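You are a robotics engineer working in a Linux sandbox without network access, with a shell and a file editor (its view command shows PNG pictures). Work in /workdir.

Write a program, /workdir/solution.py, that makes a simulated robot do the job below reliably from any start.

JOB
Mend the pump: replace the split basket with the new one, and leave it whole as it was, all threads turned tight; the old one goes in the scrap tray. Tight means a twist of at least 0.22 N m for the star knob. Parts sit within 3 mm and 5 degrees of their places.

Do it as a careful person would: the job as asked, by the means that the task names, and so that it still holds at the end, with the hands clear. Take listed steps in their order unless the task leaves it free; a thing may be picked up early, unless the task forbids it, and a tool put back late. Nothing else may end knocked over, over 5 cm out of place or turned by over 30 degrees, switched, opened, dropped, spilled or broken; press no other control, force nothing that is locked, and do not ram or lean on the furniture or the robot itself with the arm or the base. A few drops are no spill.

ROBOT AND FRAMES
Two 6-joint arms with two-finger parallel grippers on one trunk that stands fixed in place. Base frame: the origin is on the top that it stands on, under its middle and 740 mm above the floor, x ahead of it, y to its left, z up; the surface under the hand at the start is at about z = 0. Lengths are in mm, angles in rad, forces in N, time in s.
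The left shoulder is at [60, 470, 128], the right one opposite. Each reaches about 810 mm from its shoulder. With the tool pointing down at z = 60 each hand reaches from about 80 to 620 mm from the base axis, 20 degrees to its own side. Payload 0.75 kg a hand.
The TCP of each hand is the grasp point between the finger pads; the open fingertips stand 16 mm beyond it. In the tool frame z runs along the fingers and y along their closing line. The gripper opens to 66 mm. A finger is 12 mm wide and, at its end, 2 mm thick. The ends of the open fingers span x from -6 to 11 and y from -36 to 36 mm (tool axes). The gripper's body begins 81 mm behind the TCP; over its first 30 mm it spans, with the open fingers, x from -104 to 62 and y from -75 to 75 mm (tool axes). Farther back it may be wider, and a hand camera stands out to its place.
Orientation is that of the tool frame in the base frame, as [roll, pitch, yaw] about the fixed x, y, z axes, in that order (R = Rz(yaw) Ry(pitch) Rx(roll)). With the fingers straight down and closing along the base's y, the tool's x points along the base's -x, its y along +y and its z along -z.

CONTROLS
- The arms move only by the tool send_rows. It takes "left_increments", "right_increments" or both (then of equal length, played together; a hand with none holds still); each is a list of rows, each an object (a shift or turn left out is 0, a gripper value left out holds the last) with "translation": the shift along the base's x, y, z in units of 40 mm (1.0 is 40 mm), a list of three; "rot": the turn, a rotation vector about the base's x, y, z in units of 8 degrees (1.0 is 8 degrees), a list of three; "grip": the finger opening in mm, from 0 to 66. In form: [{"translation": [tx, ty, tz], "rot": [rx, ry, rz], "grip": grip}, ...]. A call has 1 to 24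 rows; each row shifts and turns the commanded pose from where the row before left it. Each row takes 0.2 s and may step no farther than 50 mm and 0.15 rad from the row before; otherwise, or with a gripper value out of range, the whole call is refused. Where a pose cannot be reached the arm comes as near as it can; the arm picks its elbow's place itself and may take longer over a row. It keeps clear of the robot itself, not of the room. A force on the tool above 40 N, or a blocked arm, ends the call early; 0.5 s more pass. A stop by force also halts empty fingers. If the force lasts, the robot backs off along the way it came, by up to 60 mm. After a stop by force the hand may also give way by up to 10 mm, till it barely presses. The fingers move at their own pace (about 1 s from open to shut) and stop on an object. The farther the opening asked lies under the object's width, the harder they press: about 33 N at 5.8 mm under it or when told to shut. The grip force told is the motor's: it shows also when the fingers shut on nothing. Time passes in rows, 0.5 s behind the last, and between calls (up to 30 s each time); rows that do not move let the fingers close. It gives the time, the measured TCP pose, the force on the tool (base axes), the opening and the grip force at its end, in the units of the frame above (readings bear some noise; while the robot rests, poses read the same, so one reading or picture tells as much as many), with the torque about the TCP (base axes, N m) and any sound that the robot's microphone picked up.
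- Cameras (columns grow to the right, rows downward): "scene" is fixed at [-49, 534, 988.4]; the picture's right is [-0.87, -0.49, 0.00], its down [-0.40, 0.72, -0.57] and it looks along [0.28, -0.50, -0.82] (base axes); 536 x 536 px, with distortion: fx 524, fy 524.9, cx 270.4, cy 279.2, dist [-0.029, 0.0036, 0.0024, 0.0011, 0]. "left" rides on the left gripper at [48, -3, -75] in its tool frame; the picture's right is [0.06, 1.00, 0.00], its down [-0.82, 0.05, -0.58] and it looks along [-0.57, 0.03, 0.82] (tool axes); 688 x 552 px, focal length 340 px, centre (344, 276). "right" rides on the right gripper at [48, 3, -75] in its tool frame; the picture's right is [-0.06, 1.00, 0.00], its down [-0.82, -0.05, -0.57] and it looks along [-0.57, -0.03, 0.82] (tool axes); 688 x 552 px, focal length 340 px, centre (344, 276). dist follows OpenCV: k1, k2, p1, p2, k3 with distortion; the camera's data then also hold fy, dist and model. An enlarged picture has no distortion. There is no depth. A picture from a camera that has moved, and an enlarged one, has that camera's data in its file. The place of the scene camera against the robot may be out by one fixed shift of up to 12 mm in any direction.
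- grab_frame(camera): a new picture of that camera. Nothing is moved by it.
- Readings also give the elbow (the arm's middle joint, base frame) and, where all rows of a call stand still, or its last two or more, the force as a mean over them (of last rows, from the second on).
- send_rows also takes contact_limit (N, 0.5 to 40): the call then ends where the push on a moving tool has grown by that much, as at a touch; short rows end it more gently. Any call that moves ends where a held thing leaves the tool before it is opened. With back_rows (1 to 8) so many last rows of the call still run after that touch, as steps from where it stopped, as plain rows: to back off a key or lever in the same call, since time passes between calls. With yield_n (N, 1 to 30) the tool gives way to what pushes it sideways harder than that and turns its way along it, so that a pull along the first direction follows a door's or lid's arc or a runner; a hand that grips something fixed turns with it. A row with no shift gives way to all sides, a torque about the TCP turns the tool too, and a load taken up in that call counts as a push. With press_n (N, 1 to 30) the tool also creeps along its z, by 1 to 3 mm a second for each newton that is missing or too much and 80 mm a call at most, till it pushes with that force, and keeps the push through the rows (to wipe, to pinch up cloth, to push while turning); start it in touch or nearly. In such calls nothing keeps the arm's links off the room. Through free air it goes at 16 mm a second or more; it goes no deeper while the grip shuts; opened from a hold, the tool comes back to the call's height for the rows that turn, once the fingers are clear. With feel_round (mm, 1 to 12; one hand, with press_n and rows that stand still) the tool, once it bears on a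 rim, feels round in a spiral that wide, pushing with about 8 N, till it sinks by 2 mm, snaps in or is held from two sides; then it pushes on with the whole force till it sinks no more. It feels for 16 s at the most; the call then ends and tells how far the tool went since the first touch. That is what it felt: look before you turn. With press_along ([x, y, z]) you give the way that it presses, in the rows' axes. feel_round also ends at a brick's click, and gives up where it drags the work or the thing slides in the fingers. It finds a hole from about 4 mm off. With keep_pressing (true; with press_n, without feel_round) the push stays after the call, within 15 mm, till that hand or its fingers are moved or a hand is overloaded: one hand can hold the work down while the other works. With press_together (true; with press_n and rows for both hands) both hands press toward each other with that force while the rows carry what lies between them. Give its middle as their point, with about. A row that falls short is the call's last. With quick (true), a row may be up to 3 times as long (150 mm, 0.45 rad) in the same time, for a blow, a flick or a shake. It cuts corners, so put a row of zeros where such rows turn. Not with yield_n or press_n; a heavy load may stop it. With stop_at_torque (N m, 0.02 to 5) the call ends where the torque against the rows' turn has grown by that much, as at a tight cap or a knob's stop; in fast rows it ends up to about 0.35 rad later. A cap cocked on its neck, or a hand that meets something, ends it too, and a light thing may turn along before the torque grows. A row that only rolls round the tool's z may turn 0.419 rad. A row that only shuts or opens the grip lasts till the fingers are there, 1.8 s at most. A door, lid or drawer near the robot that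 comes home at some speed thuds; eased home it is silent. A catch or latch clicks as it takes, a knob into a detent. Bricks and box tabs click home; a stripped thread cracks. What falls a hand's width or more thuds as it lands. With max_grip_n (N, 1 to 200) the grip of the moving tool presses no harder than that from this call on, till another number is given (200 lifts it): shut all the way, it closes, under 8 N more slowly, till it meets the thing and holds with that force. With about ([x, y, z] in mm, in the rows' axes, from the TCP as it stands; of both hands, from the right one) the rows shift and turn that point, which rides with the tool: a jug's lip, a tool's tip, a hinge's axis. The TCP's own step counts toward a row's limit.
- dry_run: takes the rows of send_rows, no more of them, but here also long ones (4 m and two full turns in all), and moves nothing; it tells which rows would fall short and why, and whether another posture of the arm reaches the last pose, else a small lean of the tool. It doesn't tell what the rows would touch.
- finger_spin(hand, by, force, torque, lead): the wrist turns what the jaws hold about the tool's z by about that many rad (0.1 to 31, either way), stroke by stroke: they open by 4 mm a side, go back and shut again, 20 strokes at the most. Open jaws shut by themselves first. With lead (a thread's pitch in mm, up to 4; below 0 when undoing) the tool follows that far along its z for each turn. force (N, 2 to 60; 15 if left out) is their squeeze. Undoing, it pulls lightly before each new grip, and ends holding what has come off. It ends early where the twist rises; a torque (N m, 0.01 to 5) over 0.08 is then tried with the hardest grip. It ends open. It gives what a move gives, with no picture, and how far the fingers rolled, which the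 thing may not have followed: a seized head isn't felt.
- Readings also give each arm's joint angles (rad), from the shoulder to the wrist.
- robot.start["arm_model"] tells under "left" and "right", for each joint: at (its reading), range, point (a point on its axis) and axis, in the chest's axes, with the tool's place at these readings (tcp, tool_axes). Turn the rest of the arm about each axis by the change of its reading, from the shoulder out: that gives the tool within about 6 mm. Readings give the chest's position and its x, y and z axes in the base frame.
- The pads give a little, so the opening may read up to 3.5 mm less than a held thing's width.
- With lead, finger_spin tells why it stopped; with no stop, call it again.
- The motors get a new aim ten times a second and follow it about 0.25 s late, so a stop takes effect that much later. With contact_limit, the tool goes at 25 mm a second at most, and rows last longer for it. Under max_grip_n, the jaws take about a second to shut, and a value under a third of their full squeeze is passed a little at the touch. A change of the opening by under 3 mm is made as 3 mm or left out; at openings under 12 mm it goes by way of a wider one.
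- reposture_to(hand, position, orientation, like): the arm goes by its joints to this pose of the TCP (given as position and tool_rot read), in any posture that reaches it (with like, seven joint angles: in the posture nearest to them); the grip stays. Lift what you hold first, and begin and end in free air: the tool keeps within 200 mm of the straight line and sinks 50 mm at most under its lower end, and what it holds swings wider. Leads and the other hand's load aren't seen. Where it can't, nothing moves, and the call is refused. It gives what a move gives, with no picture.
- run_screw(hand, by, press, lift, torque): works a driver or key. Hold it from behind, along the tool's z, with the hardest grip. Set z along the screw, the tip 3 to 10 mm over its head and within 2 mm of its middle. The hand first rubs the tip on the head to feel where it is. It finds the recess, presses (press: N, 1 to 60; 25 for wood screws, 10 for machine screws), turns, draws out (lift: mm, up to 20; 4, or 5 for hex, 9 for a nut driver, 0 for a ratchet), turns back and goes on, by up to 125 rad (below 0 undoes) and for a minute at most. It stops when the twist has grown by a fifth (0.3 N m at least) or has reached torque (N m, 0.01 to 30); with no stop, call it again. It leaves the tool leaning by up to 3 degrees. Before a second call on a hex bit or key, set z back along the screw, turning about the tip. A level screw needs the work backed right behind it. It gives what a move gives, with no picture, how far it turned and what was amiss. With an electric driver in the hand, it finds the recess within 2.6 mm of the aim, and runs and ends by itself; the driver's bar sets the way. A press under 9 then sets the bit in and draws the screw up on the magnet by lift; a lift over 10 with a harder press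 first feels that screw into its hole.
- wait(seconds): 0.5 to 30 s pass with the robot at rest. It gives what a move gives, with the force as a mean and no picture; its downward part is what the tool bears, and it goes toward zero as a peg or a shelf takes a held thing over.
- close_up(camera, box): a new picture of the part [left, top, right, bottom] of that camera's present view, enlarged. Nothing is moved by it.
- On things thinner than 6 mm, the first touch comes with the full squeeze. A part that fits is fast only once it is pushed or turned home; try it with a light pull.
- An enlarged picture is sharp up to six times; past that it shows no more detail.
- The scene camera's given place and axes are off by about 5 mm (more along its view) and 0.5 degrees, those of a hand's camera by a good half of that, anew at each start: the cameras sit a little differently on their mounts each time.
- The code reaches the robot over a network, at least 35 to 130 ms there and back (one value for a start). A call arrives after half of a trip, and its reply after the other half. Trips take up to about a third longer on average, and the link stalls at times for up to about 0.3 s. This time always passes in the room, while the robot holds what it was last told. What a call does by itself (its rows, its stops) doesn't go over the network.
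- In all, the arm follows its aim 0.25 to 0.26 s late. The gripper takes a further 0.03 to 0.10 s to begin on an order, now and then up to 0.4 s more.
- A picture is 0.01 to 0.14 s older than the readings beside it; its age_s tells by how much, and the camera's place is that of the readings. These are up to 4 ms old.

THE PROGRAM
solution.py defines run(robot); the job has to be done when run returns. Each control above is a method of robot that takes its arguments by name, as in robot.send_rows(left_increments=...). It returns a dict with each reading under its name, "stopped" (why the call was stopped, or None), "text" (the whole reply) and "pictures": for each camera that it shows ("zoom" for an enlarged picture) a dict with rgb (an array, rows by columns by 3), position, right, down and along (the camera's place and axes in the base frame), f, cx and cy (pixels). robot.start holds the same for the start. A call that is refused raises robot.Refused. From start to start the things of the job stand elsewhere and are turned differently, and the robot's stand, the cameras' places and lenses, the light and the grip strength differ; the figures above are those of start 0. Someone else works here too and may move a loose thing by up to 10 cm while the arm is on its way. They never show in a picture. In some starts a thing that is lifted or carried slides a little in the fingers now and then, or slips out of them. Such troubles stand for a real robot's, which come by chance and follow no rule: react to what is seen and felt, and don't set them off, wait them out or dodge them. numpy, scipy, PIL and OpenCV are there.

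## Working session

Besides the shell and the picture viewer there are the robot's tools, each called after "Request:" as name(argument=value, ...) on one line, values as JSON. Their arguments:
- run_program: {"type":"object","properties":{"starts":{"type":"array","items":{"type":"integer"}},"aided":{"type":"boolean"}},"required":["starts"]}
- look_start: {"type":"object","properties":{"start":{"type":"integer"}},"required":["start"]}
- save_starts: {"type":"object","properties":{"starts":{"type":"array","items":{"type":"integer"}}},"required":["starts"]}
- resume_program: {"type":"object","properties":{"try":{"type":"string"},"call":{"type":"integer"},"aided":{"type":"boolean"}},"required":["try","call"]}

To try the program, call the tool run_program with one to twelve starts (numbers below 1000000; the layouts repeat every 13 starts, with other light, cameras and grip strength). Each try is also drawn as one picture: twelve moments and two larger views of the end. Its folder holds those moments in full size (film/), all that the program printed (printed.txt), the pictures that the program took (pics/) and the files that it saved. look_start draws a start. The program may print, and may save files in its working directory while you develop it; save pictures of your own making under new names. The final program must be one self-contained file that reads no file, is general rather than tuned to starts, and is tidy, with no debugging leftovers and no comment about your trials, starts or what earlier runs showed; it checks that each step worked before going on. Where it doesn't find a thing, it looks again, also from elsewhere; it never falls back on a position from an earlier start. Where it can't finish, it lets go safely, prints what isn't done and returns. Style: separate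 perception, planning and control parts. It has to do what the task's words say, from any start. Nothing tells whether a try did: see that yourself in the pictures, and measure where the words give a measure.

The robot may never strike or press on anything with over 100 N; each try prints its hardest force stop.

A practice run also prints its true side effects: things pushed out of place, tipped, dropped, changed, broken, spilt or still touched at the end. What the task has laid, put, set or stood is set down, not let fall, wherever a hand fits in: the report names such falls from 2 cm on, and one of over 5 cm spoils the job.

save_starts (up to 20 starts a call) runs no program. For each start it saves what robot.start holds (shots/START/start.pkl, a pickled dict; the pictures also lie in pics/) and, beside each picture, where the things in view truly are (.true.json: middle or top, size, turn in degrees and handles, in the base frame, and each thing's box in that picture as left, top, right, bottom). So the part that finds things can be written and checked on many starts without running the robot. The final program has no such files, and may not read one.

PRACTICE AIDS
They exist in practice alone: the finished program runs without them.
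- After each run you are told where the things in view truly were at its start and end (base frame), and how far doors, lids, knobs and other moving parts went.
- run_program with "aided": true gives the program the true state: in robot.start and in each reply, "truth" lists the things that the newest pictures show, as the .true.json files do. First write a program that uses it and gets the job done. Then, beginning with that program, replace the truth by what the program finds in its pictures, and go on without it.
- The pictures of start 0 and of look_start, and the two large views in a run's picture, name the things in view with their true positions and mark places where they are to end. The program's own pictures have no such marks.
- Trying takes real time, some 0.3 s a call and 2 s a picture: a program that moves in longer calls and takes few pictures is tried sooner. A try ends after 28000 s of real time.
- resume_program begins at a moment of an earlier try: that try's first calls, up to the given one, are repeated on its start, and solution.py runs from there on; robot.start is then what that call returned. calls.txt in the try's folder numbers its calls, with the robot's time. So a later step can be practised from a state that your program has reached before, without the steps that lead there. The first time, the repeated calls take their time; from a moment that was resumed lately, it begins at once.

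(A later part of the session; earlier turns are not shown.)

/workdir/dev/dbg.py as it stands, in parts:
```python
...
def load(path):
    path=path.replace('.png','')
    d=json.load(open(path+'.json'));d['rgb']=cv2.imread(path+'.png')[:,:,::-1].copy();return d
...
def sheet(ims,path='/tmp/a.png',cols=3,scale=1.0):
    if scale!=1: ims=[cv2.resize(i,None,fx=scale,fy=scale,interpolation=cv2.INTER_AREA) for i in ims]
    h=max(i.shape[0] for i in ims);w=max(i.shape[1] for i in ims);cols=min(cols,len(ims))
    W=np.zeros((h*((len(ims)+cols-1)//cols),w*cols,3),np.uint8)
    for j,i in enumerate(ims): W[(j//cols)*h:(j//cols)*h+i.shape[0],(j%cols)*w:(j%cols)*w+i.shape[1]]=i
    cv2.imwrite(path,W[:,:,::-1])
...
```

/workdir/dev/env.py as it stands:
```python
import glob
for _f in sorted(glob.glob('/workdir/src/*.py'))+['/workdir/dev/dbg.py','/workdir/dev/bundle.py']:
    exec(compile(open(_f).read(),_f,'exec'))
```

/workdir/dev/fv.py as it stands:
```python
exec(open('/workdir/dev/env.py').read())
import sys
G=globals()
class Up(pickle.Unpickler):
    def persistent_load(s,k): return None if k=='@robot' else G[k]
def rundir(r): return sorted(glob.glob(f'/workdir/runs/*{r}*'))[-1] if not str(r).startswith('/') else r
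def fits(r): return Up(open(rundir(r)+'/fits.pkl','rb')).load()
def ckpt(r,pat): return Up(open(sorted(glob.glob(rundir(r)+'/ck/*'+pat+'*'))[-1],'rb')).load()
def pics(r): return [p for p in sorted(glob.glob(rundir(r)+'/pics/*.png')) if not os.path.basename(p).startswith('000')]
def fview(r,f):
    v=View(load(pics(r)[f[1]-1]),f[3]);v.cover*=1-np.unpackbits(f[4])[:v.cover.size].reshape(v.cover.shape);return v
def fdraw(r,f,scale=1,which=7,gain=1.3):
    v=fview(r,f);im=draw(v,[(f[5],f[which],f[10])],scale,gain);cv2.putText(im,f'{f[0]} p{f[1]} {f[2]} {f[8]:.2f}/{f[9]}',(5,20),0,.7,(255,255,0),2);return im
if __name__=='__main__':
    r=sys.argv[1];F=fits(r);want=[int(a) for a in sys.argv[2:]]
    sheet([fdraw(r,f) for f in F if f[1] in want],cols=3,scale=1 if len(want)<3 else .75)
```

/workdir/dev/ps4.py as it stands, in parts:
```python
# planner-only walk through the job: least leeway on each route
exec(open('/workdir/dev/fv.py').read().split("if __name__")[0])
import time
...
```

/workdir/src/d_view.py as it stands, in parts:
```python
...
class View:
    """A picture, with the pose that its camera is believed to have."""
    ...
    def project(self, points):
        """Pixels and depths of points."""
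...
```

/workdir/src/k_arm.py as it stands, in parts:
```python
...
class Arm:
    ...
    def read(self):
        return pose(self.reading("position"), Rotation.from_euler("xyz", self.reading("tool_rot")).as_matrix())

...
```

```bash
cd /workdir && cat > /tmp/v.py <<'E'
exec(open('/workdir/dev/fv.py').read().split("if __name__")[0])
# usage: run pic pic ... ; marks a true point
r=sys.argv[1];pt=np.array(eval(sys.argv[2]),float);P=pics(r);ims=[]
for i in map(int,sys.argv[3:]):
    v=View(load(P[i-1]));im=np.clip(v.rgb*1.2,0,255).astype(np.uint8).copy();p,d=v.project(pt)
    if d>15: cv2.circle(im,(int(p[0]),int(p[1])),int(40*v.focal[0]/d),(0,255,255),1)
    cv2.putText(im,os.path.basename(P[i-1])+' #%d'%i,(5,20),0,.7,(255,255,0),2);ims.append(im)
sheet(ims,cols=4,scale=.55)
E
grep "sightings" runs/032_start122/notes.txt | grep -v "\] 100 " | cut -c1-220; grep "sightings" runs/032_start125/notes.txt | awk '$1>367' | grep -v "\] 100 " | cut -c1-220;  awk '$1>=500' runs/032_start124/notes.txt | grep -E "DROP|seated|!!" | grep -v "held thing" | cut -c1-120
```

```text
 179     sightings [178.9  53.2   0. ] 250 pic 36 0.51/135 [182.6 -30.9 233.7  34.2  10.1] | 0.55/77 [ 354.4  122.2   16.5 -101.    62.9] | 0.47/120 [187.4 -98.7 181.1  36.2   4.1]
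 190     sightings [200.   0.   0.] 520 pic 40 0.54/150 [277.7  85.7 230.7   8.5   8. ] | 0.53/154 [303.   47.9 185.8  64.8  58.4] | 0.51/156 [ 302.8   48.9  192.6 -146.2   92.1]
 195     sightings [200.   0.   0.] 520 pic 43 0.86/69 [283.6  79.6 240.2 119.6  57.3] | 0.82/76 [304.1  60.5 187.1   5.5   4. ] | 0.81/54 [ 287.2   77.4  237.9 -175.4  179.2]
 197     sightings [385.3 213.9   0. ] 300 pic 44 0.43/157 [ 578.6   47.5   16.9 -135.7   58.9] | 0.40/148 [645.6 167.8  12.6  40.3   1.3] | 0.38/150 [553.9  30.4  14.1 153.4  57. ]
 200     sightings [ 382.9 -216.1    0. ] 300 pic 45 0.47/155 [558.2  84.2  17.4 -46.3  60.3] | 0.43/161 [579.1  69.1  21.7 139.3  87. ] | 0.49/53 [180.2 -81.4 183.6  31.8   2.2]
 201     sightings [200.   0.   0.] 520 pic 46 0.55/152 [277.9  85.5 230.7   9.3   8.7] | 0.51/162 [678.6 230.4  21.2  50.4 101.9] | 0.51/160 [ 303.1   58.5  188.3 -127.    51.1]
 203     sightings [473.1 482.6   0. ] 300 pic 47 0.80/35 [626.5 255.1  11.7  48.6   1. ] | 0.55/114 [611.9 279.8  18.4  56.5  56.7] | 0.48/81 [598.4 288.8  12.8  50.7   1.4]
 204     sightings [ 471.5 -480.     0. ] 300 pic 48 0.49/156 [ 431.  -777.8   15.9   12.3   61.8] | 0.43/153 [ 429.9 -734.    15.     8.3   62.3] | 0.39/152 [ 429.6 -746.5   15.3   10.7   61.2]
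 205     sightings [200.   0.   0.] 520 pic 49 0.53/147 [300.8  50.1 192.1 124.8  57.1] | 0.53/152 [277.5  85.5 230.5   9.1   8.2] | 0.51/163 [678.4 230.6  21.1  50.1 102. ]
 207     sightings [175.6  74.5   0. ] 300 pic 50 0.87/54 [391.3 -31.5  27.7 109.1  54. ] | 0.58/67 [475.  248.5  14.   33.2   2.3] | 0.52/90 [ 294.6   91.4  180.  -175.1  178.3]
 216     sightings [178.4 -75.5   0. ] 300 pic 53 0.49/150 [ 249.9  -96.7  245.2 -120.7   57. ] | 0.43/149 [160.9  85.  189.7 -37.7  90.7] | 0.38/154 [127.4  16.  238.9  -2.9  56. ]
 219     sightings [200.   0.   0.] 520 pic 55 0.57/151 [303.5  55.9 181.5   5.4   9.6] | 0.52/160 [ 302.9   58.6  188.5 -126.9   51. ] | 0.51/147 [300.8  50.1 192.  121.2  56.9]
 376     sightings [255.6 243.    0. ] 250 pic 73 0.61/244 [ 178.   124.2   47.2 -168.6   84.6] | 0.55/281 [181.6 198.8  39.6 128.2  84.5] | 0.57/231 [ 178.2  130.1   45.8 -163.6   84.5]
 388     sightings [200.   0.   0.] 520 pic 78 0.60/231 [243.6  39.2 235.7 110.8  62.5] | 0.63/145 [235.1  51.9 219.5 -72.5  83.6] | 0.68/84 [286.2 -18.1  61.8 146.5   3.8]
 397     sightings [200.   0.   0.] 520 pic 82 0.68/180 [215.3 -96.3 117.2 -91.6  58.5] | 0.72/104 [222.4 -98.1  97.8 -90.1  84.1] | 0.61/231 [ 444.9  184.9   51.  -120.5   85.1]
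 500     DROP clamp bar row 4 of 23 at [115.3 193.6 154.1] v [-2.4 63.6 76.9]
 529     DROP clamp bar row 2 of 20 at [119.5 153.2 140.8] v [  1.6 -44.9 116.6]
 560     DROP clamp bar row 7 of 20 at [192.   85.  300.9] v [ 45.5 -84.4 137. ]
 585     DROP clamp bar row 3 of 9 at [161.1 118.8  68.8] v [-50.3  12.3   2.2]
 597   !! Failure bring the clamp bar does not come to rest at its place
```

```bash
cd /workdir; wc -l src/*.py; cat mk.sh
```

```text
   107 src/a_geom.py
   140 src/b_shape.py
   122 src/c_parts.py
   224 src/d_view.py
    34 src/e_hand.py
   200 src/e_scan.py
    53 src/f_error.py
    71 src/f_world.py
    84 src/g_kin.py
   356 src/h_plan.py
   288 src/k_arm.py
   397 src/m_hand.py
   194 src/n_scout.py
   156 src/z_main.py
  2426 total
#!/bin/sh
cd /workdir; cat src/*.py dev/x.py "$@" > solution.py
```

```bash
cd /workdir; cat src/h_plan.py
```

```text
# =============================================================================
# Planning: holds, places and routes.  A hold is a part's pose in the tool's frame.
# =============================================================================

APPROACH = 35.0     # the straight way into a grasp, along the fingers
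MARGIN = 25.0       # what the hand keeps clear of things by, where it can
LEAST_GAP = 10.0
LEAST_EASE = 0.3
LEAST_SWING = 45 * DEG
ANYWHERE, SEAT, TRAY_PLACE = "table", "seat", "tray"


@lru_cache
def hand_points(opening):
    """Points on the fingers, the gripper's body and the wrist, in the tool's frame."""
    shape = box((-30, -75, -125), (30, 75, -81)) + box((-104, -35, -135), (70, 35, -81)) + cylinder(42, -230, -125)
    shape += box((35, -25, -81), (70, 25, -62))
    for low_x, high_x, thick, low_z, high_z in ((-6, 11, 4, 4, 16), (-15, 16, 17, -20, 4), (-29, 21, 36, -81, -20)):
        shape += box((low_x, opening / 2, low_z), (high_x, opening / 2 + thick, high_z))
        shape += box((low_x, -opening / 2 - thick, low_z), (high_x, -opening / 2, high_z))
    return shape.skin(26)


def opening_for(part):
    return part.width + 17


def pad_of(kind):
    """The point of the tool that takes a part's handle; a knob's is on the wrist's axis."""
    return np.array([0.0 if kind is STAR_KNOB else 2.5, 0.0, kind.depth])


def grasp_of(kind, frame, axes):
    """The tool pose, with these axes, that takes a part at frame by its handle."""
    return pose(transform(frame, UP * kind.handle) - axes @ pad_of(kind), axes)


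def hold_for(kind, heading, tilt):
    return inverse(grasp_of(kind, np.eye(4), pointing(heading, tilt)))


def usual_holds(part, outward, on_pump):
    """Holds on a standing part; outward is the heading, in its frame, away from the arm."""
    on_stud = on_pump and part.kind is STAR_KNOB
    turns = (0,) if on_stud else (0, -30, 30, -60, 60, -90, 90)
    headings = (0.0, math.pi) if part.flat else [outward + turn * DEG for turn in turns]
    return [hold_for(part.kind, heading, tilt * DEG) for heading in headings for tilt in range(0, 41, 2 if on_stud else 4)]


def rescue_holds(part):
    """Holds from all round on a fallen part, in which the hand stays clear of the part and, by the fingertips if need be, over what it lies on."""
    frame, shape, hand = part.frame, part.kind.whole, hand_points(opening_for(part))
    floor = transform(frame, shape.skin(8))[:, 2].min()
    steps = int(np.clip(lean_of(frame) / DEG + 24, 40, 176) / 8)
    headings = (0.0, math.pi) if part.flat else bearing(-frame[2, :3]) + np.arange(12) * TURN / 12
    offsets = (0, -32, 32, -64, 64) if part.kind is CLAMP_BAR else (0,)
    for heading, step, offset in product(headings, range(-steps, steps + 1), offsets):
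        deepest = hold_for(part.kind, heading, step * 8 * DEG) @ pose((offset, 0, 0))
        holds = [shifted(deepest, UP * back) for back in range(0, 15 - part.kind.depth, 3)]
        yield from [hold for hold in holds if transform(frame @ inverse(hold), hand)[:, 2].min() > floor + 1.5
                    and shape.gap(within(hold, hand)).min() > 0][:1]


def tilt_of(hold):
    """How far the fingers lean from the held part's axis."""
    return math.acos(np.clip(-hold[2, 2], -1, 1))


def stance(kind, hold):
    """How a held part meets the table at the origin: upright, or leaning as far as it takes to keep the hand up."""
    body, behind = hand_points(kind.width), upright(0, 0, 0, -bearing(-hold[2, :3]))
    for lean in range(0, 121, 4):
        frame = inverse(behind) @ kind.resting(-lean) @ behind if lean else np.eye(4)
        if transform(frame @ inverse(hold), body[body[:, 2] < -30])[:, 2].min() > LEAST_GAP + 2:
            break
    return frame


def backed(tool, distance=APPROACH):
    return shifted(tool, -distance * tool[:3, 2])


def level_axes(tool):
    """Upright axes with y under the fingers' closing line."""
    return turn_z(bearing(tool[:3, 1]) - TURN / 4)


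def hangs_straight(axes):
    return -axes[2, 2] > math.cos(3 * DEG)


def lift_for(part, on_pump):
    """How far a part goes straight up from its place before it is free."""
    if not on_pump:
        return 60.0 if part.kind is STRAINER_BASKET else 40.0
    return (RIM_Z + 28 if part.kind is STRAINER_BASKET else STUD_TOP + 13) - part.seat[2, 3]


@dataclass
class Carry:
    """A way to take a part: with which arm, how held, to which goal, and to which spot if it is to change hands there."""
    cost: float
    side: str
    hold: np.ndarray
    goal: str
    relay: np.ndarray = None


class Planner:
    def __init__(self, world, chains):
        self.world, self.chains = world, chains

    # --- single poses ---

    def rest_pose(self, side, swing=0.0, radius=240.0):
        """Up and out of the way, swung by so much toward the middle."""
        shoulder = self.chains[side].shoulder
        heading = -math.copysign(swing, shoulder[1])
        return pose(shoulder * (1, 1, 0) + turn_z(heading) @ (radius, 0, 345), pointing(heading, 5 * DEG))

    def leeway(self, side, q, cloud):
        """How far the forearm at these joint angles, and a cloud of points, stay off the unknown areas."""
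        joints, table = self.chains[side].links(q)[1], self.world.table
        return min(table.clearance(cloud).min(), table.clearance(np.linspace(joints[2], joints[3], 7)).min() - 40)

    def look_poses(self, side, point, distance):
        """Poses from which the hand's camera sees point clear of the fingers, from about that far if it can."""
        chain, things = self.chains[side], self.world.things()
        heading, obstacles, hand = bearing(point - chain.shoulder), things + NO_GO, hand_points(OPEN)
        for farther in (0, 50, 100, 160, -50):
            sight = np.array([48, 0, -75]) + (distance + farther) * np.array([-math.sin(15 * DEG), 0, math.cos(15 * DEG)])
            for tilt in range(0, 61, 5):
                axes = pointing(heading, tilt * DEG)
                tool = pose(point - axes @ sight, axes)
                points = transform(tool, hand)
                if chain.ease(tool) > 0.6 and min(obstacles.gap(points).min(), self.leeway(side, chain.angles(tool), points)) > MARGIN:
                    yield tool
                    break

    def raised(self, side, tool, rise):
        """The tool pose so much higher, leaning outward as far as its reach demands, or None."""
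        chain = self.chains[side]
        axis = np.cross(tool[:3, 3] - chain.shoulder, UP)
        for lean in range(0, 31, 5):
            higher = nudge(np.r_[UP * rise, axis / length(axis) * lean * DEG], tool[:3, 3]) @ tool
            if chain.ease(higher) > LEAST_EASE:
                return higher
        return None

    def swing(self, side, frame, axes):
        """How far the tool can turn either way, from these axes, about a knob on its stud."""
        if hangs_straight(axes):
            return 2.6
        top = levelled(frame, KNOB_Z + THREAD)
        for turn in range(80, 0, -5):
            if all(self.chains[side].ease(grasp_of(STAR_KNOB, top, turn_z(s * turn * DEG) @ axes)) > 0.55 for s in (-1, 1)):
                return turn * DEG
        return 0.0

    # --- holds and places ---

    def strain(self, side, part, frame, hold, on_pump, obstacles):
        """How awkward it is to have a part so held at frame; None where it can't be done, with less to spare once it is held."""
        chain, tool, held = self.chains[side], frame @ inverse(hold), self.world.frame_of(part) is None
        ease = min(chain.ease(t) for t in (tool, shifted(tool, UP * lift_for(part, on_pump)), backed(tool)))
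        if ease < (0 if held else LEAST_EASE):
            return None
        if on_pump and part.kind is STAR_KNOB and not held and self.swing(side, frame, tool[:3, :3]) < LEAST_SWING:
            return None
        hand = hand_points(opening_for(part))
        points, tips = transform(tool, hand), hand[:, 2] >= -30
        gap = min((obstacles.gap(points) + LEAST_GAP * tips * part.fallen).min(), points[~tips, 2].min(),
                  PUMP.gap(within(self.world.pump, points[~tips])).min())
        if gap < (4 if held else LEAST_GAP):
            return None
        q = chain.angles(tool)
        return (14 * (1 - ease) + 3 * abs(q[5]) + 6 * abs(q[3]) + max(0.0, MARGIN - gap)
                + max(0.0, MARGIN - self.leeway(side, q, points)))

    def obstacles_for(self, part, on_pump):
        """What the whole hand has to keep clear of at a part; on the pump, the fingertips may come near that."""
        return NO_GO + (self.world.loose([part]) if on_pump else self.world.things(part))

    def holds(self, side, part, frame, on_pump):
        """The holds in which an arm can take a part at frame, as (cost, hold), best first."""
        obstacles, outward = self.obstacles_for(part, on_pump), bearing(frame[:3, 3] - self.chains[side].shoulder)
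        found = []
        for hold in rescue_holds(part) if part.fallen else usual_holds(part, outward - yaw_of(frame), on_pump):
            strain = self.strain(side, part, frame, hold, on_pump, obstacles)
            if strain is not None:
                tilt = max(tilt_of(hold), tilt_of(frame @ inverse(hold))) / DEG
                offset = length(transform(hold, UP * part.kind.handle) - pad_of(part.kind))
                found.append((strain + tilt * (2 if part.kind is STAR_KNOB else 0.7) + 0.4 * offset, hold))
        return sorted(found, key=lambda option: option[0])

    def facing(self, side, position, hold, turns):
        """Frames at position in which the hand points outward, but for the turns (degrees)."""
        outward = bearing(position - self.chains[side].shoulder) - bearing(-hold[0, :3])
        return [upright(*position, outward + turn * DEG) for turn in turns]

    def spots(self, side, part):
        """Bare places on the table for a part, as (cost, position), best first."""
        world, radius = self.world, np.abs(part.kind.shape.edges[:, :2]).max()
        reach = 0.5 * radius if part.kind is CLAMP_BAR else radius
        places = world.table.grid[::5, ::5].reshape(-1, 3)
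        room = np.minimum(world.table.room(places), world.taken(part).gap(places + UP * 10) - 15) - reach
        out = np.linalg.norm((places - self.chains[side].shoulder)[:, :2], axis=1)
        excess = [(70 - room) / 2.5, (120 - places[:, 0]) / 8, (np.abs(places[:, 1]) - 430) / 12,
                  (130 - ROBOT.gap(places + UP * 150)) / 4, (130 - world.table.clearance(places)) / 4]
        cost = np.abs(out - 360) / 12 + np.linalg.norm(places - world.pump[:3, 3], axis=1) / 60 + np.maximum(excess, 0).sum(0)
        order = [i for i in np.argsort(cost) if room[i] > 14 and 190 < out[i] < 640]
        return [(cost[i], places[i]) for i in order]

    def with_room(self, part, frames):
        """Those of the frames at which a part stands on bare table, clear of everything else."""
        skin = part.kind.shape.skin() * (1, 1, 0)
        points = np.array([transform(frame, skin) for frame in frames])
        free = (self.world.table.room(points).min(1) > 12) & (self.world.taken(part).gap(points + UP * 10).min(1) > 28)
        return [frame for frame, is_free in zip(frames, free) if is_free]

    def places(self, side, part, hold, goal):
        """Where a held part can go, as (cost, frame), best first."""
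        world, kind = self.world, part.kind
        obstacles = self.obstacles_for(part, goal == SEAT)
        if goal == SEAT:
            seat = world.pump @ part.seat
            if kind is STAR_KNOB:
                groups = [[(0.0, frame) for frame in self.facing(side, seat[:3, 3], hold, (0,))]]
            else:
                turns = (0, 180) if kind.flat else range(0, 360, 30)
                groups = [[(0.0 if turn == 0 else 4.0 if kind.flat else 25.0, seat @ upright(0, 0, 0, turn * DEG)) for turn in turns]]
        elif goal == TRAY_PLACE:
            groups = [[(abs(x) + abs(y), frame) for x in (0, -12, 12) for y in (0, -12, 12) for frame in
                       self.facing(side, transform(world.tray.frame, (x, y, TRAY_FLOOR)), hold, range(-90, 91, 30))]]
        else:
            if world.old.mount is not None:
                obstacles += BASKET.placed(world.tray.frame)
            spots = ([] if part.berth is None else [(0.0, part.berth[:3, 3])]) + self.spots(side, part)[:150]
            standing = stance(kind, hold)
            groups = ([(cost, frame @ standing) for frame in self.with_room(part, self.facing(side, spot, hold, range(-90, 91, 30)))]
                      for cost, spot in spots)
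        found = []
        for group in groups:
            strains = [(cost, frame, self.strain(side, part, frame, hold, goal == SEAT, obstacles)) for cost, frame in group]
            found += [(cost + strain, frame) for cost, frame, strain in strains if strain is not None]
            if len(found) > 25:
                break
        return sorted(found, key=lambda option: option[0])

    def direct(self, part, frame, on_pump, goal, sides):
        """The best way to bring a part from frame to goal in one hold, or None."""
        best = None
        for side in sides:
            for cost, hold in self.holds(side, part, frame, on_pump)[:2 if goal == ANYWHERE and not part.fallen else None]:
                if best is not None and cost >= best.cost:
                    break
                places = self.places(side, part, hold, goal)
                if places:
                    total = cost + places[0][0] * (0.5 if goal == ANYWHERE else 1.0)
                    if best is None or total < best.cost:
                        best = Carry(total, side, hold, goal)
        return best

    def carry(self, part, goal):
        """The best way to bring a part to goal, or None; it is first stood on the table if it has fallen or has to change hands."""
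        frame, on_pump, goal = self.world.frame_of(part), part.mount is not None, ANYWHERE if part.fallen else goal
        best = self.direct(part, frame, on_pump, goal, self.chains)
        if goal == ANYWHERE or (best is not None and best.cost < 55):
            return best
        for second in self.chains:
            onward = self.direct(part, self.world.pump @ part.seat if goal == SEAT else self.world.tray.frame, goal == SEAT, goal, [second])
            if onward is None:
                continue
            for first in self.chains:
                relay = self.relay(part, frame, on_pump, first, second, goal)
                if relay is not None and (best is None or relay.cost < best.cost):
                    best = relay
        return best

    def relay(self, part, frame, on_pump, first, second, goal):
        """A spot to which one arm can bring a part and from which the second can take it to goal, or None."""
        holds, obstacles = self.holds(first, part, frame, on_pump)[:8], self.obstacles_for(part, False)
        shoulders = [self.chains[side].shoulder for side in (first, second)]
        spots = sorted(self.spots(first, part), key=lambda s: s[0] / 4 + max(length(s[1] - p) for p in shoulders) / 10)
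        for _, spot in spots[:40 if holds else 0]:
            for place in self.with_room(part, [upright(*spot, turn * DEG) for turn in range(0, 360, 30)]):
                strains = [(cost, hold, self.strain(first, part, place, hold, False, obstacles)) for cost, hold in holds]
                ways = [(cost + strain, hold) for cost, hold, strain in strains if strain is not None]
                onward = self.direct(part, place, False, goal, [second]) if ways else None
                if onward is not None:
                    cost, hold = min(ways, key=lambda way: way[0])
                    return Carry(30 + max(cost, onward.cost), first, hold, ANYWHERE, place)
        return None

    def keep_berths(self):
        """Keep places on the table for the baskets that change hands and for the parts that come off; tells whether all got one."""
        world = self.world
        for part in world.parts:
            part.berth = None
        for part, goal in [(world.old, TRAY_PLACE), (world.new, SEAT)] + [(part, ANYWHERE) for part in [world.lid, world.bar] + world.knobs]:
            way = self.carry(part, goal)
            if way is None:
                return False
            part.berth = self.places(way.side, part, way.hold, goal)[0][1] if goal == ANYWHERE else way.relay
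        return True

    # --- routes ---

    def route(self, side, start, goal, points, obstacles):
        """Tool poses between which the arm can go by its joints from start to goal, or None.

        points are those of the hand and its load, in the tool's frame.
        """
        chain = self.chains[side]

        def gaps(q):
            """From the known things and from the unknown areas; and where the tool is."""
            _, joints, tool = chain.links(q)
            cloud = transform(tool, points)
            forearm = np.linspace(joints[2], joints[3], 7)
            known = min(obstacles.gap(cloud).min(), obstacles.gap(forearm).min() - 40, cloud[:, 2].min() + 8, chain.elbow_room(q))
            return np.array([known, self.leeway(side, q, cloud)]), tool[:3, 3]

        nodes = [start, goal]
        for end in (start, goal):
            nodes += [self.raised(side, end, rise) for rise in (40, 90, 150, 220, 300) if end[2, 3] + rise < 520]
            for rise in (0, 70):
                nodes += [self.raised(side, shifted(end, turn_z(turn * DEG) @ (100, 0, 0)), rise) for turn in range(0, 360, 45)]
        nodes = [node for node in nodes if node is not None]
        postures = np.array([chain.angles(node) for node in nodes])
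        ends = [gaps(q) for q in postures[:2]]

        def toll(q):
            """What it costs to pass through a posture that comes near things."""
            room, place = gaps(q)
            near_ends = [at_end - (1.5, 6) + 0.3 * length(place - end) for at_end, end in ends]
            due = np.min([(MARGIN, MARGIN)] + near_ends, axis=0)
            return np.inf if room[0] < min(due[0], LEAST_GAP) else np.maximum(due - room, 0) @ (300, 150)

        lengths = np.linalg.norm((postures[:, None] - postures) * [400, 450, 350, 100, 150, 30], axis=-1) + 60
        costs, checked = lengths + [toll(q) for q in postures], set()
        while True:
            before = dijkstra(costs, indices=0, return_predecessors=True)[1]
            if before[1] < 0:
                return None
            order = [1]
            while order[0] != 0:
                order.insert(0, before[order[0]])
            legs = [leg for leg in zip(order, order[1:]) if leg not in checked]
            if not legs:
                return [nodes[i] for i in order[1:]]
            a, b = legs[0]
            costs[a, b] += max(map(toll, np.linspace(postures[a], postures[b], 3 + int(lengths[a, b] / 22))[1:-1]))
            checked.add((a, b))
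```

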